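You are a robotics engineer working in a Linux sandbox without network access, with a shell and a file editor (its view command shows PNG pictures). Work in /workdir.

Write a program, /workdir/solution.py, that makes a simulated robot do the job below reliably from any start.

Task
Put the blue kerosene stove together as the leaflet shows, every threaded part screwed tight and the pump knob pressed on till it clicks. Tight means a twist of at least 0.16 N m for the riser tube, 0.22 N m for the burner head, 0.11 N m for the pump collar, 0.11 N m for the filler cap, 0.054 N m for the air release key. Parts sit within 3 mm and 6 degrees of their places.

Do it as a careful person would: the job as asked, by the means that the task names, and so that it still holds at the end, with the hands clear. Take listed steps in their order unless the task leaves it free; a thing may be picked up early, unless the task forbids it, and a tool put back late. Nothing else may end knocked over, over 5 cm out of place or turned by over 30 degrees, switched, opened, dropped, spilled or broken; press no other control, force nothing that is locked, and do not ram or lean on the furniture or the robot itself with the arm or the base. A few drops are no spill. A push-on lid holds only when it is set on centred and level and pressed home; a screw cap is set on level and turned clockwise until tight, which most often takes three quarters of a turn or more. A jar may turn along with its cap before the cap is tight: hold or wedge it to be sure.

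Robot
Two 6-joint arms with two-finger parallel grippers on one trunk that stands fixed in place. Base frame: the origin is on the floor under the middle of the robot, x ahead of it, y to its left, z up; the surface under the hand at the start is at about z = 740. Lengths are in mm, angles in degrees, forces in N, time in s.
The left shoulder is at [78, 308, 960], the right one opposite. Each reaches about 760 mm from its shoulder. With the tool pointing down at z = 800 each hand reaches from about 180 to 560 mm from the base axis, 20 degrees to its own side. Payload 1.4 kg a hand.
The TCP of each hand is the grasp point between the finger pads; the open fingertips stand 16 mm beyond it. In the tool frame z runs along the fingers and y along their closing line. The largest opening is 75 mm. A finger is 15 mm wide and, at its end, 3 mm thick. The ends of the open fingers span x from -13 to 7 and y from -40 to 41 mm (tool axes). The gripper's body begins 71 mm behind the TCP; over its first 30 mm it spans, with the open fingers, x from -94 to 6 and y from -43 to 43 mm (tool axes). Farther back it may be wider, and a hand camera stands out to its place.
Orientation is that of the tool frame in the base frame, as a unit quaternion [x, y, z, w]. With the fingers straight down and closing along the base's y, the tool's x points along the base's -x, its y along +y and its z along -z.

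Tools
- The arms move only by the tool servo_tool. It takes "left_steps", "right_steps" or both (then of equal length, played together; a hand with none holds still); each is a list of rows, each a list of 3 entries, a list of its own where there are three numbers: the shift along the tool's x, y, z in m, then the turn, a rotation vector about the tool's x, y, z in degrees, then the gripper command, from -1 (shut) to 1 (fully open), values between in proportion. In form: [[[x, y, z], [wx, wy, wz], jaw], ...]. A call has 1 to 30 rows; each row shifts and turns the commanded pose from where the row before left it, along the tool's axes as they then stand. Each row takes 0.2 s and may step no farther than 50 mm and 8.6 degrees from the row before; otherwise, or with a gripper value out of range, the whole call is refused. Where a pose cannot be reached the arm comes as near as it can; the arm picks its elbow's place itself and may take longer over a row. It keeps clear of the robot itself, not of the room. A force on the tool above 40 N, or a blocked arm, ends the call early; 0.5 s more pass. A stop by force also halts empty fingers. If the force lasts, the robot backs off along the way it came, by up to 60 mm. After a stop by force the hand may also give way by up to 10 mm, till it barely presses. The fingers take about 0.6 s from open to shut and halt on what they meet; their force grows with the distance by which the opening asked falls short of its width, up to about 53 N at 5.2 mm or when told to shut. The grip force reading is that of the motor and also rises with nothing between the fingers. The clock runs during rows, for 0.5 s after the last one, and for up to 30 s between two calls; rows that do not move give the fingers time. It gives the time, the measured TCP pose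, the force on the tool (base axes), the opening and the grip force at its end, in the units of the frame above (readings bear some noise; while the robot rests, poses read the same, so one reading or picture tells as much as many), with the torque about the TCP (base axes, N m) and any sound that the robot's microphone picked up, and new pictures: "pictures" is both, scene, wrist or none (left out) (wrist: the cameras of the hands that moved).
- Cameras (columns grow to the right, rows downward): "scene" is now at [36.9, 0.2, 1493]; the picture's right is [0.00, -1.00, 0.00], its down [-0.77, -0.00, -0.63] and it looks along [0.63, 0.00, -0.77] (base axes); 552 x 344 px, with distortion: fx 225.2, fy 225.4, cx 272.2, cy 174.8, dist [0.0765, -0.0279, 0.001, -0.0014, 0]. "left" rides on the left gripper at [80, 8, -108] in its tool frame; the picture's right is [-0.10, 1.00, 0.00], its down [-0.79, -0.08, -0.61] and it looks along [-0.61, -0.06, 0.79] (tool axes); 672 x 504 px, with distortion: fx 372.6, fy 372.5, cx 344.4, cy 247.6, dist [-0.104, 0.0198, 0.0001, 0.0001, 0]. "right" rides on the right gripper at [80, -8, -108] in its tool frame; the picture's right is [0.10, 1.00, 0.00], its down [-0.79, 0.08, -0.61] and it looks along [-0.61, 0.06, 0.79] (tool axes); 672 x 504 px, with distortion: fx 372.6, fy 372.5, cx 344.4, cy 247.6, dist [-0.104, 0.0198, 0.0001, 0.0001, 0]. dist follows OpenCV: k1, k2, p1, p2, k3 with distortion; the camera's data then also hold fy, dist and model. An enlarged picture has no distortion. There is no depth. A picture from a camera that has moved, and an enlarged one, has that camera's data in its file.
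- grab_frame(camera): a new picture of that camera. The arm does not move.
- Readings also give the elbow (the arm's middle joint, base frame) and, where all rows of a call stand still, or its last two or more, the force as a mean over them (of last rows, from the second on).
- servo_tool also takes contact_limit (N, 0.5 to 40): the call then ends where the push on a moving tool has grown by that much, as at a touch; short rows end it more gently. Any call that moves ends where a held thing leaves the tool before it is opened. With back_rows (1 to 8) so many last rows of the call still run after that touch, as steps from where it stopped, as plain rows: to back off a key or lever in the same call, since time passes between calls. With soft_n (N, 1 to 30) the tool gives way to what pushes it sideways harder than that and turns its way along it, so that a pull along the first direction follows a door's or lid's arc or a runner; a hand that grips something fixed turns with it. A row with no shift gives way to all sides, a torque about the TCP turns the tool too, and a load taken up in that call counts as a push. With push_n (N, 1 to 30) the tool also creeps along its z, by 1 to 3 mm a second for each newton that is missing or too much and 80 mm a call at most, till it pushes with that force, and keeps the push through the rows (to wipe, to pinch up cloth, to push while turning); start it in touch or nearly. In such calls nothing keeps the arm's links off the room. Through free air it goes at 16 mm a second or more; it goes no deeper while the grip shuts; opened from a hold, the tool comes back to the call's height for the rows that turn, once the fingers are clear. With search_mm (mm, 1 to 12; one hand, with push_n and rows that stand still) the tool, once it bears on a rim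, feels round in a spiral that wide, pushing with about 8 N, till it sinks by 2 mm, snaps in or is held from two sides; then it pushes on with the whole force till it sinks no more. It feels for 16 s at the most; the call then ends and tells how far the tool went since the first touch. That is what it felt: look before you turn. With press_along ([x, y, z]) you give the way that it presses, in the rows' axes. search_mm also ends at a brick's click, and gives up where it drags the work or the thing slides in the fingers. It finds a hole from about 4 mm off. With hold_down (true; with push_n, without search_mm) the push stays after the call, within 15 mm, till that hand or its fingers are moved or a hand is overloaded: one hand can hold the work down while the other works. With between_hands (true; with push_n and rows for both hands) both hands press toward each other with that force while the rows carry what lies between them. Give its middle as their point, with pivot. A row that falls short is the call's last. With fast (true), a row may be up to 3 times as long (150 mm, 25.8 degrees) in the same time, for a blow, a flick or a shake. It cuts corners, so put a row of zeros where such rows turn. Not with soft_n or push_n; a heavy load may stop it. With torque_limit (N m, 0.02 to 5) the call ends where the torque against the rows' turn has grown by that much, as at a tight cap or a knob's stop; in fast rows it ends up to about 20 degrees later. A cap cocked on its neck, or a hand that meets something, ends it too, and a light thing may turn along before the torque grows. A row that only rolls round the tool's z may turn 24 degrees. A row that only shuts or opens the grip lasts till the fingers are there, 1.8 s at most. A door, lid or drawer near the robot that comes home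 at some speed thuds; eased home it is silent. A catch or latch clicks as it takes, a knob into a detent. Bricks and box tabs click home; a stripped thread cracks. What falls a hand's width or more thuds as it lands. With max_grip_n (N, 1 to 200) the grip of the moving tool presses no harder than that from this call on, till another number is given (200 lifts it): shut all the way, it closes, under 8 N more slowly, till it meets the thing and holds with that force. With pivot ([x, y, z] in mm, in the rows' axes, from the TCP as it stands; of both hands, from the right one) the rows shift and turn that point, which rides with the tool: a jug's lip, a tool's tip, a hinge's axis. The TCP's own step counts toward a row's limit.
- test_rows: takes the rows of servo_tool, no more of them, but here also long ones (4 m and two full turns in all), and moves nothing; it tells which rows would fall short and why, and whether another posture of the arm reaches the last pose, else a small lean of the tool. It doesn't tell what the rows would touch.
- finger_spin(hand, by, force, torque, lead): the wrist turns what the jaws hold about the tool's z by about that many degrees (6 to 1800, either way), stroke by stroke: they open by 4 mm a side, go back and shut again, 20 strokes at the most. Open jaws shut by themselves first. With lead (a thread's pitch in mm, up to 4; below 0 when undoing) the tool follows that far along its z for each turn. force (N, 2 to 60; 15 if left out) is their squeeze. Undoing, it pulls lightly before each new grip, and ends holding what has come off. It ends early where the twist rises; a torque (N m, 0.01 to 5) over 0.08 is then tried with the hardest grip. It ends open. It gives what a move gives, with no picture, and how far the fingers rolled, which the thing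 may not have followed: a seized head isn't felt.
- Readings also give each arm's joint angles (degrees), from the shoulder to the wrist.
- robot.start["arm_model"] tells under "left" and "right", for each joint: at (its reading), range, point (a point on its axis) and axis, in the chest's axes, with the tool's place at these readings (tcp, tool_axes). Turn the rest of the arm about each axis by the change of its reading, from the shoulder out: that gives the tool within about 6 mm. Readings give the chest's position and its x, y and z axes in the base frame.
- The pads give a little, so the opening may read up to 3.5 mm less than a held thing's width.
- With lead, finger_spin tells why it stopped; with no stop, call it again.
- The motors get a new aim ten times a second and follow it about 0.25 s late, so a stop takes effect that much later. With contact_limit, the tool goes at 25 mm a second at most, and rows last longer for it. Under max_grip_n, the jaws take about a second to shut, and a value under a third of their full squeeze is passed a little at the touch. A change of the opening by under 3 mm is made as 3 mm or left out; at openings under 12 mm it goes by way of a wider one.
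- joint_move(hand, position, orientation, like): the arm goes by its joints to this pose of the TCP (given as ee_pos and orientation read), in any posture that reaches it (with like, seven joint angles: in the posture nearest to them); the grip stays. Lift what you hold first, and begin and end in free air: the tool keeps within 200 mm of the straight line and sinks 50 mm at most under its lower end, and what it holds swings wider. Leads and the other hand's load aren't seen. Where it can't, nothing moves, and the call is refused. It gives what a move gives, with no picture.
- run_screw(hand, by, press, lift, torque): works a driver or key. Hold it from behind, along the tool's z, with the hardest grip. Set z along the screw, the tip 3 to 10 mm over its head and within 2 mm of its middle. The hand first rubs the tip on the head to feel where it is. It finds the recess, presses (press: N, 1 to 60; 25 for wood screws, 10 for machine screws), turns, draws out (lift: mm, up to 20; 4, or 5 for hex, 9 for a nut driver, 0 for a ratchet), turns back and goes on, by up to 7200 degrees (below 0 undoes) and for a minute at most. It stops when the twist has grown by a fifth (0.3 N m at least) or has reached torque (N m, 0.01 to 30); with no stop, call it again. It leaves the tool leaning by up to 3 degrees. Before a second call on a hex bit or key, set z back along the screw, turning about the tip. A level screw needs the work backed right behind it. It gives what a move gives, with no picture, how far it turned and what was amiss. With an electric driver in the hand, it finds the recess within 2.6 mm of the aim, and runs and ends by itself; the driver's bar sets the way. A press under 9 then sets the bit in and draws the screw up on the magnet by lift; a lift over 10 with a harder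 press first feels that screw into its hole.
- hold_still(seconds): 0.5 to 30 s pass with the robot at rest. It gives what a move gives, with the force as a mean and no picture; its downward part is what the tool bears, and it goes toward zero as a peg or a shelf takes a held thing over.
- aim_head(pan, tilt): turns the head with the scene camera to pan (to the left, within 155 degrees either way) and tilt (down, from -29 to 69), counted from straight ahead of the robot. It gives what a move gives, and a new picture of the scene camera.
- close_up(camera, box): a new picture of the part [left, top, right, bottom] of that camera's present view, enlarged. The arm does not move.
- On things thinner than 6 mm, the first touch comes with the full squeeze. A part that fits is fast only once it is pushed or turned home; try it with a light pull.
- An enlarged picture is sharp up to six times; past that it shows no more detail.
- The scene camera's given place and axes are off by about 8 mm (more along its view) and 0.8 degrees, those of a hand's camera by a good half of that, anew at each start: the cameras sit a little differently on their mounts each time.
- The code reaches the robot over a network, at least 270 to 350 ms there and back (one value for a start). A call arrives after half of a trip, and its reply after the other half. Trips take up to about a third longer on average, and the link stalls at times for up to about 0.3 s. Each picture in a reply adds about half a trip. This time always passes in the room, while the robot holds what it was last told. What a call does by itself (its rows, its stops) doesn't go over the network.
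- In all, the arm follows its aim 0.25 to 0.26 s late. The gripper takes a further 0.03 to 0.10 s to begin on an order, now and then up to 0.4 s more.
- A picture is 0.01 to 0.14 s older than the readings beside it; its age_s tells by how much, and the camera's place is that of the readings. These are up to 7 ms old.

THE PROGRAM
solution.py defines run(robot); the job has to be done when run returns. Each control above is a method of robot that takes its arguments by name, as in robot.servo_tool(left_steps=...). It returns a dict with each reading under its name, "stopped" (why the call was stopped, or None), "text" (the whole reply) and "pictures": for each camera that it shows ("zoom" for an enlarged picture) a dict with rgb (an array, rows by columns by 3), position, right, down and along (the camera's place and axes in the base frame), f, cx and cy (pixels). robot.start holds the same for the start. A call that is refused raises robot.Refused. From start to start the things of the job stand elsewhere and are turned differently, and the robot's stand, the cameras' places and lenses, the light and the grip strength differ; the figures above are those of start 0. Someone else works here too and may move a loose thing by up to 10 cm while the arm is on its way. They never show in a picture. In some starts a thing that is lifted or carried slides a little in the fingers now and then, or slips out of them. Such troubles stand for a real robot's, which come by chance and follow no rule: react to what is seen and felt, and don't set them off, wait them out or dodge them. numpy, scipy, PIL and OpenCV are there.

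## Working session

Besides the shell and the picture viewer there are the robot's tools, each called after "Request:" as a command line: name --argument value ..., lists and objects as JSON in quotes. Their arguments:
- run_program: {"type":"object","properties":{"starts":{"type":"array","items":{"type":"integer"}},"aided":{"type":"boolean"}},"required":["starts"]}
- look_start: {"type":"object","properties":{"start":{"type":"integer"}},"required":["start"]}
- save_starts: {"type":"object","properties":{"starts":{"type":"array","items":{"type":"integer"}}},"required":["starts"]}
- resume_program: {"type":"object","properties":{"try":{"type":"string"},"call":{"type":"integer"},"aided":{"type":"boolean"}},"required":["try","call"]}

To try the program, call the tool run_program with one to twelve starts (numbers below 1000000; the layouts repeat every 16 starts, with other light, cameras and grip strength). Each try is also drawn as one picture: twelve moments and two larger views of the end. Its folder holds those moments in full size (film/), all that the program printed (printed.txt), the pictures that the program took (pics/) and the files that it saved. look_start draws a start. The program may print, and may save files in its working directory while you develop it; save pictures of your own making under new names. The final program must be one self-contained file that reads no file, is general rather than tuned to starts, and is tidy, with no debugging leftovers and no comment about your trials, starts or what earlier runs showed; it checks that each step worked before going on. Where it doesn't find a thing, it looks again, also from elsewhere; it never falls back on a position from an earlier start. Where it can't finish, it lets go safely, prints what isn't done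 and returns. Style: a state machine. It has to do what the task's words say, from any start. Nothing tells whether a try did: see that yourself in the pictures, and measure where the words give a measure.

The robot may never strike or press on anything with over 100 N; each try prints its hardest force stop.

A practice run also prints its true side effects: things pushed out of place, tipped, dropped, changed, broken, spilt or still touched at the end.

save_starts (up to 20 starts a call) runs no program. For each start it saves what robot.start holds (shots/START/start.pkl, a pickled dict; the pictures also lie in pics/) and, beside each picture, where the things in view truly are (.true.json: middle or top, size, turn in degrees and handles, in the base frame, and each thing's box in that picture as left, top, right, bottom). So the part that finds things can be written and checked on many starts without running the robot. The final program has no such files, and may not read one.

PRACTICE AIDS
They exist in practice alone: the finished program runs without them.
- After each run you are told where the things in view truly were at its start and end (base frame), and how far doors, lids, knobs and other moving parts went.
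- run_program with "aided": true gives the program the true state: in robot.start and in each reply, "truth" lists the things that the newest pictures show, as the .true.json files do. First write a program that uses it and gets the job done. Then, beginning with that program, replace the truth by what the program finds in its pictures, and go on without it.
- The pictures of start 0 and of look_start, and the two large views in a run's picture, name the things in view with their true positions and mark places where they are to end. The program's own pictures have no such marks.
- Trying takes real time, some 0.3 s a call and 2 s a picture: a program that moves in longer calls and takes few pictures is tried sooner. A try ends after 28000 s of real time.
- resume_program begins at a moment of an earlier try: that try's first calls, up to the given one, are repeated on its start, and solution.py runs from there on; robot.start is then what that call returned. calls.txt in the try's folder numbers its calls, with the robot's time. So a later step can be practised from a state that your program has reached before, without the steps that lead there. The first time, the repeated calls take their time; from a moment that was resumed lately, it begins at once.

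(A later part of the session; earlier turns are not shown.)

```bash
cd /workdir; for n in 576 577 585; do echo "=== $n"; awk '/PHASE/{k=1} k' runs/040_start$n/dev.txt | grep "PHASE\|RETAKE\|OLD\| stroke [0-9][0-9][0-9][0-9]\|SETBACK\|REPLY\|shut\|SITS\|STATE screw\|Trace" | sed 's/ lag \[[^]]*\]//; s/ p[0-9]* / /' | cut -c1-175; done
```

```text
=== 576
277s c120 PHASE 37.9 (-105 75)
362s c161 STATE screw
441s c185  stroke 1061 h 2.7 tw 0.13 [-5.7 -.65 3.2] 1.5 4.5 (T [164.3 -31.0] 124.0 146.0 -77.0 0)
442s c186  stroke 1085 h 2.5 tw 0.31 [-5.9 -.50 3.1] 1.6 4.9 (T [164.3 -31.0] 124.0 146.0 -97.0 0)
444s c187  stroke 1109 h 2.5 tw 0.43 [-4.2 -.51 3.0] .81 12.2 (T [164.3 -31.0] 124.0 146.0 -97.0 0)
449s c192 SITS air release key 2 [.24 1.1 -.61 -.68 -2.7 19.9] 1.0 33 (T [164.3 -31.0] 124.0 146.0 -97.0 0)
449s c192 RETAKE 7
449s c194 SITS air release key 2 [.18 1.0 -.65 -.27 -1.9 21.4] 1.0 31 (T [164.3 -31.0] 124.0 146.0 -97.0 0)
461s c199 shut 3.8 [-.16 -.17 -2.2] (T [164.3 -31.0] 124.0 146.0 -95.0 0)
461s c199 STATE screw
462s c200  stroke 1104 h -0.0 tw 0.42 [1.9 -.24 -.33] 1.2 9.4 (T [164.3 -31.0] 124.0 146.0 -97.0 0)
468s c205 SITS air release key 2 [.02 .75 .15 -.78 -4.3 7.8] .91 22 (T [164.3 -31.0] 124.0 146.0 -97.0 0)
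468s c205 RETAKE -7
468s c207 SITS air release key 2 [.08 .75 -.17 -1.0 -4.7 7.5] .94 36 (T [164.3 -31.0] 124.0 146.0 -97.0 0)
479s c212 shut 7.3 [.30 .79 -.53] (T [164.3 -31.0] 124.0 146.0 -98.0 0)
479s c212 SETBACK Trouble('the fingers have missed the air release key')
485s c218 SITS air release key 2 [.47 .42 -.65 -.78 -2.6 4.3] .97 31 (T [164.3 -31.0] 124.0 146.0 -97.0 0)
494s c224 SITS air release key 6 [.41 -.19 .49 .31 -1.2 8.4] .87 93 (T [164.3 -31.0] 124.0 146.0 -97.0 0)
505s c229 shut 5.2 [-1.2 2.0 .20] (T [164.3 -31.0] 124.0 146.0 -98.0 0)
505s c229 STATE screw
506s c230  stroke 1104 h 0.1 tw 0.41 [1.9 .59 -.13] 1.1 12.6 (T [164.3 -31.0] 124.0 146.0 -97.0 0)
512s c235 SITS air release key 2 [.32 .88 -.73 -2.1 -3.8 21.3] .90 31 (T [164.3 -31.0] 124.0 146.0 -97.0 0)
512s c235 RETAKE 16
512s c237 SITS air release key 2 [.28 .78 -.49 -2.1 -3.4 21.4] .90 31 (T [164.3 -31.0] 124.0 146.0 -97.0 0)
524s c242 shut 4.2 [.13 .02 -.95] (T [164.3 -31.0] 124.0 146.0 -90.0 0)
524s c242 STATE screw
525s c243  stroke 1104 h 0.0 tw 0.46 [1.8 .31 -.72] 1.4 8.0 (T [164.3 -31.0] 124.0 146.0 -97.0 0)
531s c248 SITS air release key 2 [.06 .64 .01 -1.3 -4.9 3.2] 1.0 34 (T [164.3 -31.0] 124.0 146.0 -97.0 0)
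531s c248 RETAKE 0
531s c250 SITS air release key 2 [.02 .54 .21 -.99 -4.6 3.9] 1.0 34 (T [164.3 -31.0] 124.0 146.0 -97.0 0)
542s c255 shut 5.2 [-.47 1.5 -.02] (T [164.3 -31.0] 124.0 146.0 -98.0 0)
542s c255 OLD STROKE
544s c256  stroke 1107 h 0.0 tw 0.35 [3.1 .39 -.42] 1.5 13.6 (T [164.3 -31.0] 124.0 146.0 -97.0 0)
552s c258 REPLY servo_tool {'stopped': 'stopped in row 6 (right hand): the held thing left the tool; the commanded pose is now the measured one', 'stopped in row 6 (right hand
553s c259  stroke 1168 h 0.0 tw -0.00 [-.78 10.2 -2.4] 2.1 .00 (T [164.3 -31.0] 124.0 146.0 -97.0 0)
558s c264 SITS air release key 2 [-.12 .28 .95 1.2 -.53 -15.1] .03 29 (T [164.3 -31.0] 124.0 146.0 -97.0 0)
558s c264 SITS air release key 2 [.09 .26 -1.0 .03 -.12 27.9] .08 25 (T [164.3 -31.0] 124.0 146.0 -97.0 0)
558s c264 SITS air release key 2 [-.09 .22 1.2 1.1 .96 -35.0] .04 27 (T [164.3 -31.0] 124.0 146.0 -97.0 0)
558s c264 SITS air release key 2 [-.11 .20 1.1 .06 -.57 67.1] .27 22 (T [164.3 -31.0] 124.0 146.0 -97.0 0)
558s c264 SITS air release key 2 [-.04 .15 1.8 -.14 1.9 -81.0] 1.0 17 (T [164.3 -31.0] 124.0 146.0 -97.0 0)
=== 577
373s c167 PHASE 11.0 (-105 75)
398s c180 STATE screw
422s c188 REPLY servo_tool {'stopped': 'stopped in row 3 (right hand): the held thing left the tool; the commanded pose is now the measured one', 'stopped in row 3 (right hand
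437s c194 REPLY servo_tool {'stopped': 'stopped in row 4 (right hand): the held thing left the tool; the commanded pose is now the measured one', 'stopped in row 4 (right hand
452s c200 SETBACK Trouble('the fingers sit askew on the air release key')
458s c206 SITS air release key 2 [-.26 .26 2.1 -.10 .85 4.5] 1.0 37 (T [164.3 -31.8] 126.0 148.0 -12.0 0)
468s c211 shut 4.0 [.75 .60 1.4] (T [164.3 -31.8] 126.0 148.0 -12.0 0)
468s c211 STATE screw
494s c219  stroke 1041 h -0.8 tw 0.12 [-.92 -.23 -1.5] .46 4.3 (T [164.3 -31.8] 125.0 147.0 -16.0 0)
496s c220  stroke 1065 h -1.0 tw 0.07 [-.47 -.39 -1.5] .49 4.3 (T [164.3 -31.8] 124.0 146.0 -40.0 0)
498s c221  stroke 1089 h -1.1 tw 0.16 [-.00 -1.0 -.09] .39 4.3 (T [164.3 -31.8] 124.0 146.0 -64.0 0)
500s c222  stroke 1113 h -1.1 tw 0.46 [-.16 -.81 -.78] .33 8.7 (T [164.3 -31.8] 124.0 146.0 -72.0 0)
505s c227 SITS air release key 2 [-.00 .64 .32 .88 -4.6 4.8] .97 34 (T [164.3 -31.8] 124.0 146.0 -71.0 0)
505s c227 RETAKE 7
505s c229 SITS air release key 2 [-.08 .66 .17 .84 -4.7 4.4] .97 34 (T [164.3 -31.8] 124.0 146.0 -71.0 0)
516s c234 shut 4.7 [-.73 2.2 .96] (T [164.3 -31.8] 124.0 146.0 -72.0 0)
516s c234 STATE screw
518s c235  stroke 1104 h 0.2 tw 0.38 [1.3 .20 .69] .52 10.8 (T [164.3 -31.8] 124.0 146.0 -72.0 0)
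523s c240 SITS air release key 2 [-.75 1.2 -.40 1.8 -3.9 10.8] .86 22 (T [164.3 -31.8] 124.0 146.0 -71.0 0)
523s c240 RETAKE -7
523s c242 SITS air release key 2 [-.54 1.1 -.24 1.6 -4.3 11.1] .86 22 (T [164.3 -31.8] 124.0 146.0 -71.0 0)
534s c247 shut 8.4 [-.48 2.2 1.3] (T [164.3 -31.8] 124.0 146.0 -72.0 0)
534s c247 SETBACK Trouble('the fingers have missed the air release key')
540s c253 SITS air release key 2 [.74 .36 .00 .62 -2.6 7.6] .97 35 (T [164.3 -31.8] 124.0 146.0 -71.0 0)
549s c259 SITS air release key 6 [.52 -.67 .90 -.56 -2.8 5.5] .98 63 (T [164.3 -31.8] 124.0 146.0 -71.0 0)
560s c264 shut 6.8 [-1.4 2.3 -2.0] (T [164.3 -31.8] 124.0 146.0 -72.0 0)
560s c264 SETBACK Trouble('the fingers have missed the air release key')
565s c270 SITS air release key 2 [.20 -.05 -.03 .26 -1.0 -.36] 1.0 30 (T [164.3 -31.8] 124.0 146.0 -71.0 0)
576s c276 SITS air release key 6 [.13 -.14 .19 -.08 -.89 -.37] .97 61 (T [164.3 -31.8] 124.0 146.0 -71.0 0)
586s c281 shut 6.8 [-1.6 2.3 -2.2] (T [164.3 -31.8] 124.0 146.0 -72.0 0)
586s c281 SETBACK Trouble('the fingers have missed the air release key')
591s c287 SITS air release key 2 [.20 -.09 .19 .50 -.66 -.79] 1.0 30 (T [164.3 -31.8] 124.0 146.0 -71.0 0)
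601s c293 SITS air release key 6 [-.00 .04 -.09 .16 -.06 -.65] .97 63 (T [164.3 -31.8] 124.0 146.0 -71.0 0)
611s c298 shut 7.1 [.03 2.9 -.87] (T [164.3 -31.8] 124.0 146.0 -72.0 0)
611s c298 SETBACK Trouble('the fingers have missed the air release key')
617s c304 SITS air release key 2 [.28 .01 .28 .17 -.25 1.1] 1.0 30 (T [164.3 -31.8] 124.0 146.0 -71.0 0)
627s c310 SITS air release key 6 [.02 -.03 .15 -.26 .28 .67] .97 64 (T [164.3 -31.8] 124.0 146.0 -71.0 0)
637s c315 shut 7.1 [-1.0 3.0 -.05] (T [164.3 -31.8] 124.0 146.0 -72.0 0)
637s c315 SETBACK Trouble('the fingers have missed the air release key')
643s c321 SITS air release key 2 [.18 -.02 -.03 .13 -.63 -.14] 1.0 30 (T [164.3 -31.8] 124.0 146.0 -71.0 0)
653s c327 SITS air release key 6 [-.03 .02 -.04 .20 -.24 -.42] .97 63 (T [164.3 -31.8] 124.0 146.0 -71.0 0)
663s c332 shut 7.1 [-.06 3.2 -.59] (T [164.3 -31.8] 124.0 146.0 -72.0 0)
663s c332 SETBACK Trouble('the fingers have missed the air release key')
669s c338 SITS air release key 2 [.31 .01 -.01 .18 -.46 .74] 1.0 30 (T [164.3 -31.8] 124.0 146.0 -71.0 0)
679s c344 SITS air release key 6 [.04 -.02 .01 -.52 .59 1.6] .98 62 (T [164.3 -31.8] 124.0 146.0 -71.0 0)
689s c349 shut 6.5 [-.30 2.9 -2.2] (T [164.3 -31.8] 124.0 146.0 -72.0 0)
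689s c349 STATE screw
691s c350  stroke 1104 h 0.4 tw 0.34 [2.2 1.2 .80] 1.0 13.9 (T [164.3 -31.8] 124.0 146.0 -72.0 0)
696s c355 SITS air release key 2 [-.07 .73 .12 .33 -3.8 25.3] .93 29 (T [164.3 -31.8] 124.0 146.0 -71.0 0)
696s c355 RETAKE 16
696s c357 SITS air release key 2 [-1.2 .75 -.75 -.05 -1.5 22.6] .96 26 (T [164.3 -31.8] 124.0 146.0 -71.0 0)
707s c362 shut 4.0 [-.14 -.50 -1.1] (T [164.3 -31.8] 124.0 146.0 -68.0 0)
707s c362 STATE screw
709s c363  stroke 1104 h -0.0 tw 0.36 [1.4 -.52 .32] .85 8.7 (T [164.3 -31.8] 124.0 146.0 -72.0 0)
715s c368 SITS air release key 2 [-.02 .46 .44 .36 -5.4 5.5] .97 35 (T [164.3 -31.8] 124.0 146.0 -71.0 0)
715s c368 RETAKE 0
715s c370 SITS air release key 2 [-.05 .51 .28 .80 -5.3 5.6] .94 35 (T [164.3 -31.8] 124.0 146.0 -71.0 0)
726s c375 shut 5.6 [-1.8 .38 -.96] (T [164.3 -31.8] 124.0 146.0 -72.0 0)
726s c375 OLD STROKE
728s c376 REPLY servo_tool {'stopped': 'stopped in row 6 (right hand): the held thing left the tool; the commanded pose is now the measured one', 'stopped in row 6 (right hand
730s c377 SETBACK Trouble('the air release key has slipped in the fingers')
736s c383 SITS air release key 2 [.02 .07 .78 -.23 -.93 -5.9] .03 30 (T [164.3 -31.8] 124.0 146.0 -71.0 0)
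736s c383 SITS air release key 2 [-.81 .25 -3.0 -2.8 .27 49.1] 1.0 19 (T [164.3 -31.8] 124.0 146.0 -71.0 0)
746s c388 shut 13.3 [-1.6 .52 .33] (T [164.3 -31.8] 124.0 146.0 -71.0 0)
746s c388 SETBACK Trouble('the fingers have missed the air release key')
752s c394 SITS air release key 2 [.04 .61 .57 .56 -3.2 3.5] 1.0 29 (T [164.3 -31.8] 124.0 146.0 -71.0 0)
761s c399 shut 5.6 [-1.2 .69 -.40] (T [164.3 -31.8] 124.0 146.0 -72.0 0)
761s c399 STATE screw
762s c400  stroke 1104 h 0.0 tw 0.34 [2.6 .69 .25] 1.1 12.4 (T [164.3 -31.8] 124.0 146.0 -72.0 0)
768s c405 SITS air release key 2 [-.10 .90 -.09 .30 -3.2 24.9] .97 32 (T [164.3 -31.8] 124.0 146.0 -72.0 0)
=== 585
322s c142 PHASE -51.9 (-105 75)
349s c156 STATE screw
415s c177 REPLY servo_tool {'stopped': 'stopped in row 4 (right hand): the held thing left the tool; the commanded pose is now the measured one', 'stopped in row 4 (right hand
421s c180  stroke 1024 h 1.5 tw 0.09 [4.3 -3.4 2.1] 1.8 4.3 (T [164.9 -30.1] 125.0 147.0 54.0 0)
422s c181  stroke 1034 h 1.3 tw 0.11 [3.9 -4.3 1.9] 1.8 4.3 (T [164.9 -30.1] 125.0 147.0 45.0 0)
430s c183 REPLY servo_tool {'stopped': 'stopped in row 3 (right hand): the held thing left the tool; the commanded pose is now the measured one', 'stopped in row 3 (right hand
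431s c184  stroke 1056 h 1.3 tw -0.00 [-1.3 1.2 2.0] .71 4.6 (T [164.9 -30.1] 124.0 146.0 22.0 0)
433s c185  stroke 1080 h 1.2 tw 0.13 [-.69 .48 1.6] .56 4.6 (T [164.9 -30.1] 124.0 146.0 1.0 0)
435s c186  stroke 1104 h 1.2 tw 0.30 [-.90 .82 1.7] .49 6.7 (T [164.9 -30.1] 124.0 146.0 -9.0 0)
441s c191 SITS air release key 2 [.09 .34 1.2 4.2 -1.4 5.2] 1.0 32 (T [164.9 -30.1] 124.0 146.0 -9.0 0)
441s c191 RETAKE 7
441s c193 SITS air release key 2 [.04 .33 1.1 4.0 -1.4 5.3] .97 32 (T [164.9 -30.1] 124.0 146.0 -9.0 0)
452s c198 shut 4.1 [-1.8 .01 -1.5] (T [164.9 -30.1] 124.0 146.0 -9.0 0)
452s c198 STATE screw
454s c199  stroke 1104 h 0.2 tw 0.35 [.12 .92 .36] .38 10.1 (T [164.9 -30.1] 124.0 146.0 -9.0 0)
459s c204 SITS air release key 2 [-.05 .41 1.00 6.0 -1.9 9.5] .97 32 (T [164.9 -30.1] 124.0 146.0 -9.0 0)
469s c210 SITS air release key 6 [-.12 .65 1.2 5.2 -.91 12.6] .90 50 (T [164.9 -30.1] 124.0 146.0 -9.0 0)
469s c210 RETAKE -7
469s c212 SITS air release key 2 [-.01 .48 .24 .33 -.21 -.59] .60 5 (T [164.9 -30.1] 124.0 146.0 -9.0 0)
469s c212 SITS air release key 2 [-.09 .48 .67 1.4 -.27 22.8] 1.0 4 (T [164.9 -30.1] 124.0 146.0 -9.0 0)
482s c217 shut 4.3 [-1.0 -.78 -1.5] (T [164.9 -30.1] 124.0 146.0 -9.0 0)
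482s c217 STATE screw
484s c218  stroke 1104 h 0.0 tw 0.39 [.11 1.2 .63] .26 11.3 (T [164.9 -30.1] 124.0 146.0 -9.0 0)
489s c223 SITS air release key 2 [.01 .62 1.2 5.7 -2.5 15.7] .94 35 (T [164.9 -30.1] 124.0 146.0 -9.0 0)
499s c229 SITS air release key 6 [-.15 .73 1.1 5.7 -1.8 16.7] .88 50 (T [164.9 -30.1] 124.0 146.0 -9.0 0)
499s c229 RETAKE 16
499s c231 SITS air release key 2 [.02 .49 -.10 .18 -.00 4.0] .60 5 (T [164.9 -30.1] 124.0 146.0 -9.0 0)
499s c231 SITS air release key 2 [-.18 .43 .82 1.6 .21 28.1] 1.0 5 (T [164.9 -30.1] 124.0 146.0 -9.0 0)
512s c236 shut 4.1 [-.22 -.71 .14] (T [164.9 -30.1] 124.0 146.0 8.0 0)
512s c236 STATE screw
514s c237  stroke 1104 h 0.0 tw 0.39 [.30 -.37 .05] .33 5.2 (T [164.9 -30.1] 124.0 146.0 -9.0 0)
516s c238  stroke 1128 h -0.1 tw 0.44 [.23 1.4 .41] .18 11.9 (T [164.9 -30.1] 124.0 146.0 -9.0 0)
521s c243 SITS air release key 2 [.09 .65 1.7 5.5 -2.2 16.9] .87 38 (T [164.9 -30.1] 124.0 146.0 -9.0 0)
521s c243 RETAKE 0
521s c245 SITS air release key 2 [.04 .56 1.5 5.8 -2.4 15.9] .87 38 (T [164.9 -30.1] 124.0 146.0 -9.0 0)
533s c250 shut 5.8 [-3.3 .91 .38] (T [164.9 -30.1] 124.0 146.0 -9.0 0)
533s c250 OLD STROKE
536s c251 REPLY servo_tool {'stopped': 'stopped in row 6 (right hand): the held thing left the tool; the commanded pose is now the measured one', 'stopped in row 6 (right hand
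537s c252 SETBACK Trouble('the air release key has slipped in the fingers')
544s c258 SITS air release key 2 [-.22 .24 .65 .07 -.22 -16.3] .00 30 (T [164.9 -30.1] 124.0 146.0 -9.0 0)
544s c258 SITS air release key 2 [-.19 -.61 -2.5 -1.4 -2.9 57.3] .95 19 (T [164.9 -30.1] 124.0 146.0 -9.0 0)
554s c263 shut 6.7 [-2.7 .44 -.01] (T [164.9 -30.1] 124.0 146.0 -9.0 0)
554s c263 SETBACK Trouble('the fingers have missed the air release key')
560s c269 SITS air release key 2 [-.54 .65 .31 3.2 -1.1 6.6] 1.0 27 (T [164.9 -30.1] 124.0 146.0 -9.0 0)
570s c274 shut 5.5 [-2.6 .51 -.04] (T [164.9 -30.1] 124.0 146.0 -9.0 0)
570s c274 STATE screw
572s c275  stroke 1104 h 0.2 tw 0.30 [1.3 1.4 .56] .78 12.5 (T [164.9 -30.1] 124.0 146.0 -9.0 0)
577s c280 SITS air release key 2 [-.13 .55 1.4 4.1 -1.8 23.7] .92 37 (T [164.9 -30.1] 124.0 146.0 -9.0 0)
```

```bash
cd /workdir && for n in 577 585; do echo "=== $n"; awk '/===== air release key/{k=1} /RETAKE/{k=0} k' runs/040_start$n/dev.txt | grep -v " land \|wrist\|sight\|adopt" | sed 's/ p[0-9]* / /; s/the commanded pose.*//' | cut -c1-165 | head -52; done; for n in 584 557; do echo "=== $n"; awk '/PHASE/{k=1} k' runs/040_start$n/dev.txt | grep "PHASE\|RETAKE\|OLD\| stroke [0-9][0-9][0-9][0-9]\|SETBACK\|REPLY\|shut\|Trace" | sed 's/ lag \[[^]]*\]//; s/ p[0-9]* / /' | cut -c1-135; done
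```

```text
=== 577
358s c160 ===== air release key 135MB
364s c162 align air release key .96
364s c162 before right air release key 0 -64.8 [-3.5 -4.2 .00 .00 .00 -2.0]
369s c165 place_at ([-2.1 -1.8 -6.2] [.06 -.24 -1.0])
371s c166 shut 4.0 [.70 .22 -.38] (T [430.1 171.2] .00 22.0 -35.0 0)
373s c167 STATE insert
373s c167 tip 7 0 [-.82 -.57 .00] [35.5 9.1 111.4 48.0 .69 2.5] (-105 75)
373s c167 PHASE 11.0 (-105 75)
373s c167 tip 7 0 [-.82 -.57 .00] [33.9 9.0 111.7 47.9 .99 12.0] (-116.0 64.0)
377s c170 in hand [1.4 .21 .45 .59 -.75 .29] .96 .56 78
377s c170 measured [-5.2 1.8 29.3] 8.1 4.0 (T [163.8 -38.8] 153.0 178.0 -71.0 7)
377s c170 try 0
387s c175  landed [-4.1 -.74 4.6] 6.2 4.0 (T [166.0 -36.9] 129.0 154.0 -72.0 6)
389s c176   shove 1.0 3.0 -.60 -.60 (T [165.2 -33.8] 129.0 153.0 -72.0 6)
391s c177   shove 2.0 6.3 -.83 -.90 (T [164.3 -31.8] 128.0 153.0 -72.0 7)
393s c178   shove 3.1 6.5 -.86 -.96 (T [164.3 -31.8] 128.0 153.0 -72.0 7)
395s c179  settled [.64 1.3 1.7] 7.0 4.0 (T [164.3 -31.8] 127.0 152.0 -71.0 6)
398s c180  upright [1.2 .33 .09] .76 4.0 (T [164.3 -31.8] 127.0 149.0 -72.0 0)
398s c180 STATE screw
400s c181  stroke 62 h 0.1 tw 0.09 lag [0. 0. 0.] [-1.3 -2.6 1.4] .67 4.3 (T [164.3 -31.8] 127.0 149.0 -132.0 0)
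401s c182  stroke 72 h -0.1 tw 0.06 lag [0. 0. 0.] [-1.4 -2.5 1.4] .62 4.3 (T [164.3 -31.8] 127.0 149.0 -134.0 0)
410s c184  stroke 134 h -0.1 tw 0.09 lag [0. 0. 0.] [-3.5 -3.3 -.31] .98 4.3 (T [164.3 -31.8] 127.0 149.0 164.0 0)
412s c185  stroke 196 h -0.3 tw 0.10 lag [2.1 0.  0.2] [-3.7 -1.1 .53] .53 4.3 (T [164.3 -31.8] 127.0 149.0 102.0 0)
414s c186  stroke 252 h -0.5 tw 0.15 lag [2.1 0.  0.2] [-4.3 -.57 -.33] .85 4.3 (T [164.3 -31.8] 127.0 149.0 46.0 0)
422s c188 REPLY servo_tool {'stopped': 'stopped in row 3 (right hand): the held thing left the tool; 
424s c189  stroke 295 h -0.6 tw -0.04 lag [2.1 0.  0.2] [-3.4 -.24 -.62] .59 4.3 (T [164.3 -31.8] 127.0 149.0 1.0 0)
426s c190  stroke 357 h -0.7 tw 0.07 lag [2.1 0.  0.2] [-1.8 -.59 -1.5] .65 4.7 (T [164.3 -31.8] 126.0 148.0 -60.0 0)
428s c191  stroke 419 h -0.9 tw 0.04 lag [2.1 0.  0.2] [-2.7 -1.4 -.73] 1.0 4.3 (T [164.3 -31.8] 126.0 148.0 -121.0 0)
429s c192  stroke 432 h -1.1 tw 0.04 lag [2.1 0.  0.2] [-2.8 -1.6 -.96] 1.0 4.3 (T [164.3 -31.8] 126.0 148.0 -134.0 0)
437s c194 REPLY servo_tool {'stopped': 'stopped in row 4 (right hand): the held thing left the tool; 
438s c195  stroke 480 h -1.1 tw -0.02 lag [2.1 0.  0.2] [-2.9 -.43 -.93] .56 4.7 (T [164.3 -31.8] 126.0 148.0 177.0 0)
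440s c196  stroke 542 h -1.2 tw 0.05 lag [2.1 0.  0.2] [-1.4 -.55 -.80] .51 4.7 (T [164.3 -31.8] 126.0 148.0 116.0 0)
442s c197  stroke 604 h -1.4 tw 0.09 lag [2.1 0.  0.2] [-2.5 -1.4 -1.2] 1.3 4.7 (T [164.3 -31.8] 126.0 148.0 54.0 0)
444s c198  stroke 614 h -1.6 tw 0.09 lag [2.1 0.  0.2] [-2.6 -1.6 -1.3] 1.2 4.7 (T [164.3 -31.8] 126.0 148.0 46.0 0)
452s c200  stroke 676 h -1.6 tw 0.09 lag [2.1 0.  0.2] [-3.1 -1.6 -4.0] .92 13.9 (T [164.3 -31.8] 126.0 148.0 -12.0 0)
452s c200 SETBACK Trouble('the fingers sit askew on the air release key')
452s c200 STATE recover
458s c204 STATE resume
458s c204 STATE check
458s c206 SITS air release key 2 [-.26 .26 2.1 -.10 .85 4.5] 1.0 37 (T [164.3 -31.8] 126.0 148.0 -12.0 0)
458s c206 STATE take_again
466s c210 place_at ([-.14 .85 1.0])
468s c211 shut 4.0 [.75 .60 1.4] (T [164.3 -31.8] 126.0 148.0 -12.0 0)
468s c211 tip 7 0 [-.82 -.57 .00] [42.0 6.8 114.1 47.5 -.66 -39.1] (-56.8 123.2)
468s c211 STATE screw
470s c212  stroke 738 h 0.0 tw 0.11 lag [0. 0. 0.] [-.00 .43 1.2] .12 4.3 (T [164.3 -31.8] 125.0 147.0 -73.0 0)
472s c213  stroke 799 h -0.2 tw 0.03 lag [0. 0. 0.] [-1.1 -1.5 .15] .48 4.3 (T [164.3 -31.8] 125.0 147.0 -134.0 0)
481s c215  stroke 861 h -0.3 tw 0.05 lag [0. 0. 0.] [-1.3 -.81 -1.6] .32 4.7 (T [164.3 -31.8] 125.0 147.0 164.0 0)
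483s c216  stroke 923 h -0.5 tw 0.09 lag [0.6 0.  0.7] [-.20 -.53 -.74] .38 4.7 (T [164.3 -31.8] 125.0 147.0 102.0 0)
485s c217  stroke 979 h -0.7 tw 0.11 lag [0.6 0.  0.7] [-1.5 -.88 -1.2] .46 4.7 (T [164.3 -31.8] 125.0 147.0 46.0 0)
494s c219  stroke 1041 h -0.8 tw 0.12 lag [0.6 0.  0.7] [-.92 -.23 -1.5] .46 4.3 (T [164.3 -31.8] 125.0 147.0 -16.0 0)
496s c220  stroke 1065 h -1.0 tw 0.07 lag [0.7 0.  1.1] [-.47 -.39 -1.5] .49 4.3 (T [164.3 -31.8] 124.0 146.0 -40.0 0)
=== 585
307s c135 ===== air release key 135MB
312s c137 align air release key .06
312s c137 before right air release key 0 -78.7 [2.5 11.2 .00 .00 .00 3.2]
318s c140 place_at ([-4.5 -1.5 -3.2] [1.4 -.88 .98])
320s c141 shut 3.8 [1.6 -.84 1.1] (T [325.3 127.7] .00 23.0 1.0 1)
322s c142 STATE insert
322s c142 tip 7 0 [-.79 -.61 .00] [35.6 11.2 110.3 51.2 2.7 5.3] (-105 75)
322s c142 PHASE -51.9 (-105 75)
322s c142 tip 7 0 [-.79 -.61 .00] [42.4 9.0 113.2 50.9 1.7 -39.8] (-53.1 126.9)
326s c145 in hand [3.0 .34 -2.2 -.13 -1.2 -1.1] .97 .57 76
326s c145 measured [-4.2 -.42 25.1] 7.6 3.8 (T [165.6 -35.1] 147.0 172.0 -7.0 7)
326s c145 try 0
336s c150  landed [-2.0 -1.3 7.1] 6.8 3.8 (T [166.7 -32.2] 128.0 153.0 -9.0 6)
338s c151   shove 1.0 1.7 -.02 -.33 (T [164.9 -30.1] 128.0 153.0 -9.0 6)
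340s c152   shove 2.0 1.8 -.05 -.69 (T [164.8 -31.1] 128.0 152.0 -9.0 6)
342s c153   shove 3.1 2.2 -.17 -.76 (T [164.8 -31.1] 127.0 152.0 -9.0 6)
344s c154   shove 4.4 2.5 .16 -.97 (T [164.8 -31.1] 127.0 152.0 -9.0 6)
346s c155  settled [-.75 -.31 4.9] 6.9 3.8 (T [164.9 -30.1] 126.0 151.0 -9.0 6)
349s c156  upright [-1.3 .32 4.2] .76 3.8 (T [164.9 -30.1] 127.0 149.0 -9.0 0)
349s c156 STATE screw
351s c157  stroke 62 h 4.2 tw 0.08 lag [0. 0. 0.] [1.5 -.40 5.5] 1.0 4.6 (T [164.9 -30.1] 127.0 149.0 -69.0 0)
353s c158  stroke 124 h 4.0 tw 0.08 lag [0. 0. 0.] [1.2 -1.7 4.8] 1.2 4.6 (T [164.9 -30.1] 127.0 149.0 -132.0 0)
354s c159  stroke 134 h 3.8 tw 0.09 lag [0. 0. 0.] [1.1 -1.8 4.8] 1.2 4.6 (T [164.9 -30.1] 127.0 149.0 -135.0 0)
364s c161  stroke 196 h 3.8 tw 0.08 lag [0. 0. 0.] [-.66 -1.9 6.5] .95 4.6 (T [164.9 -30.1] 127.0 149.0 164.0 0)
366s c162  stroke 258 h 3.6 tw 0.07 lag [ 1.1  0.  -1.6] [.06 -1.1 7.3] .72 4.6 (T [164.9 -30.1] 127.0 149.0 102.0 0)
368s c163  stroke 314 h 3.4 tw 0.09 lag [ 1.1  0.  -1.6] [.28 -1.0 6.1] 1.0 4.6 (T [164.9 -30.1] 127.0 149.0 45.0 0)
377s c165  stroke 376 h 3.3 tw 0.13 lag [ 1.1  0.  -1.6] [-.24 -1.4 5.2] .84 4.6 (T [164.9 -30.1] 126.0 148.0 -16.0 0)
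379s c166  stroke 438 h 3.1 tw 0.06 lag [ 1.9  0.  -2.7] [.87 -.75 5.8] 1.1 4.6 (T [164.9 -30.1] 126.0 148.0 -78.0 0)
381s c167  stroke 494 h 2.9 tw 0.07 lag [ 1.9  0.  -2.7] [1.0 -1.9 4.7] 1.2 4.6 (T [164.9 -30.1] 126.0 148.0 -135.0 0)
390s c169  stroke 556 h 2.8 tw 0.06 lag [ 1.9  0.  -2.7] [-.21 -.69 3.2] .84 4.6 (T [164.9 -30.1] 126.0 148.0 164.0 0)
392s c170  stroke 618 h 2.6 tw 0.10 lag [ 2.3  0.  -2.9] [1.8 -.70 3.8] 1.1 4.6 (T [164.9 -30.1] 126.0 148.0 102.0 0)
394s c171  stroke 674 h 2.4 tw 0.08 lag [ 2.3  0.  -2.9] [1.7 -2.3 2.8] 1.4 4.6 (T [164.9 -30.1] 126.0 148.0 45.0 0)
403s c173  stroke 736 h 2.3 tw 0.06 lag [ 2.3  0.  -2.9] [-.28 -.51 3.2] .75 4.6 (T [164.9 -30.1] 125.0 147.0 -17.0 0)
405s c174  stroke 798 h 2.1 tw 0.06 lag [ 2.6  0.  -3.5] [2.2 -.56 3.8] 1.2 4.6 (T [164.9 -30.1] 125.0 147.0 -79.0 0)
407s c175  stroke 854 h 1.9 tw 0.09 lag [ 2.6  0.  -3.5] [1.8 -2.4 2.6] 1.2 4.6 (T [164.9 -30.1] 125.0 147.0 -135.0 0)
415s c177 REPLY servo_tool {'stopped': 'stopped in row 4 (right hand): the held thing left the tool; 
416s c178  stroke 900 h 1.8 tw 0.03 lag [ 2.6  0.  -3.5] [-.10 3.9 2.5] 1.3 4.3 (T [164.9 -30.1] 125.0 147.0 177.0 0)
419s c179  stroke 962 h 1.7 tw 0.12 lag [ 2.6  0.  -3.5] [5.4 2.0 2.5] 1.8 4.3 (T [164.9 -30.1] 125.0 147.0 117.0 0)
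421s c180  stroke 1024 h 1.5 tw 0.09 lag [ 2.6  0.  -3.5] [4.3 -3.4 2.1] 1.8 4.3 (T [164.9 -30.1] 125.0 147.0 54.0 0)
422s c181  stroke 1034 h 1.3 tw 0.11 lag [ 2.6  0.  -3.5] [3.9 -4.3 1.9] 1.8 4.3 (T [164.9 -30.1] 125.0 147.0 45.0 0)
430s c183 REPLY servo_tool {'stopped': 'stopped in row 3 (right hand): the held thing left the tool; 
431s c184  stroke 1056 h 1.3 tw -0.00 lag [ 2.6  0.  -3.5] [-1.3 1.2 2.0] .71 4.6 (T [164.9 -30.1] 124.0 146.0 22.0 0)
433s c185  stroke 1080 h 1.2 tw 0.13 lag [ 2.6  0.  -3.5] [-.69 .48 1.6] .56 4.6 (T [164.9 -30.1] 124.0 146.0 1.0 0)
435s c186  stroke 1104 h 1.2 tw 0.30 lag [ 2.6  0.  -3.5] [-.90 .82 1.7] .49 6.7 (T [164.9 -30.1] 124.0 146.0 -9.0 0)
435s c186 STATE release
441s c189 STATE check
441s c191 SITS air release key 2 [.09 .34 1.2 4.2 -1.4 5.2] 1.0 32 (T [164.9 -30.1] 124.0 146.0 -9.0 0)
441s c191 STATE tick_off
441s c191 STATE fetch
=== 584
332s c148 PHASE 60.5 (-105 75)
432s c185  stroke 1038 h -1.7 tw 0.05 [-1.2 .26 -.31] .52 4.4 (T [164.8 -31.7] 124.0 147.0 101.0 0)
434s c186  stroke 1062 h -1.8 tw 0.13 [-1.6 .21 -.77] .60 4.4 (T [164.8 -31.7] 124.0 146.0 77.0 0)
435s c187  stroke 1086 h -1.9 tw 0.48 [-1.5 .44 -.61] .55 5.3 (T [164.8 -31.7] 124.0 146.0 58.0 0)
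437s c188  stroke 1096 h -2.0 tw 0.43 [-1.2 .44 -.61] .58 7.9 (T [164.8 -31.7] 124.0 146.0 58.0 0)
442s c193 RETAKE 7
453s c200 shut 4.0 [-.50 .06 .38] (T [164.8 -31.7] 124.0 146.0 66.0 0)
455s c201  stroke 1101 h -0.0 tw 0.36 [1.2 -.60 .32] 1.0 7.3 (T [164.8 -31.7] 124.0 146.0 58.0 0)
460s c206 RETAKE -7
471s c213 shut 4.4 [.44 .07 -.87] (T [164.8 -31.7] 124.0 146.0 58.0 0)
472s c214  stroke 1090 h 0.0 tw 0.40 [1.2 -1.4 .11] 1.1 7.3 (T [164.8 -31.7] 124.0 146.0 58.0 0)
478s c219 RETAKE 16
489s c226 shut 4.0 [.51 -.26 -.10] (T [164.8 -31.7] 124.0 146.0 75.0 0)
491s c227  stroke 1104 h -0.0 tw 0.36 [1.1 -1.1 .03] .99 5.5 (T [164.8 -31.7] 124.0 146.0 58.0 0)
493s c228  stroke 1114 h -0.1 tw 0.38 [1.4 -1.0 -.09] 1.0 7.5 (T [164.8 -31.7] 124.0 146.0 58.0 0)
498s c233 RETAKE 0
509s c240 shut 4.0 [-.79 .73 .59] (T [164.8 -31.7] 124.0 146.0 58.0 0)
509s c240 OLD STROKE
511s c241  stroke 1093 h 0.0 tw 0.36 [.95 -.88 .27] .94 7.0 (T [164.8 -31.7] 124.0 146.0 58.0 0)
520s c243 REPLY servo_tool {'stopped': 'stopped in row 6 (right hand): the held thing left the tool; the commanded pose is now the meas
521s c244  stroke 1155 h 0.0 tw 0.01 [-6.6 14.1 -.96] 3.4 .00 (T [164.8 -31.7] 124.0 146.0 59.0 0)
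=== 557
357s c170 PHASE 39.1 (-105 75)
455s c206  stroke 1060 h 0.4 tw 0.10 [.41 .24 1.7] .15 4.4 (T [164.8 -31.1] 124.0 146.0 -79.0 0)
457s c207  stroke 1084 h 0.2 tw 0.31 [.13 -.50 1.4] .26 4.8 (T [164.8 -31.1] 124.0 146.0 -100.0 0)
458s c208  stroke 1108 h 0.1 tw 0.34 [1.7 -.15 1.8] .58 10.0 (T [164.8 -31.1] 124.0 146.0 -100.0 0)
464s c213 RETAKE 7
474s c220 shut 4.2 [-.92 .05 .25] (T [164.8 -31.1] 124.0 146.0 -100.0 0)
476s c221  stroke 1104 h -0.0 tw 0.32 [1.8 -.30 -.17] .88 10.4 (T [164.8 -31.1] 124.0 146.0 -100.0 0)
481s c226 RETAKE -7
491s c233 shut 7.1 [-1.1 2.0 -.80] (T [164.8 -31.1] 124.0 146.0 -101.0 0)
491s c233 SETBACK Trouble('the fingers have missed the air release key')
519s c250 shut 6.1 [.06 1.2 -.04] (T [164.8 -31.1] 124.0 146.0 -101.0 0)
520s c251  stroke 1104 h 0.2 tw 0.38 [-2.5 -.74 -.56] 2.4 12.6 (T [164.8 -31.1] 124.0 146.0 -100.0 0)
526s c256 RETAKE 16
538s c263 shut 3.9 [.70 -.59 .75] (T [164.8 -31.1] 124.0 146.0 -86.0 0)
540s c264  stroke 1104 h 0.0 tw 0.39 [.20 1.3 -.20] .55 6.1 (T [164.8 -31.1] 124.0 146.0 -100.0 0)
545s c269 RETAKE 0
555s c276 shut 3.9 [-1.1 .15 -1.5] (T [164.8 -31.1] 124.0 146.0 -100.0 0)
555s c276 OLD STROKE
557s c277  stroke 1114 h 0.0 tw 0.30 [3.8 -.46 -.65] 1.2 12.4 (T [164.8 -31.1] 124.0 146.0 -100.0 0)
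565s c279 REPLY servo_tool {'stopped': 'stopped in row 6 (right hand): the held thing left the tool; the commanded pose is now the meas
566s c280  stroke 1175 h 0.0 tw -0.01 [-3.3 9.0 -1.7] 1.9 .00 (T [164.8 -31.1] 124.0 146.0 -100.0 0)
```

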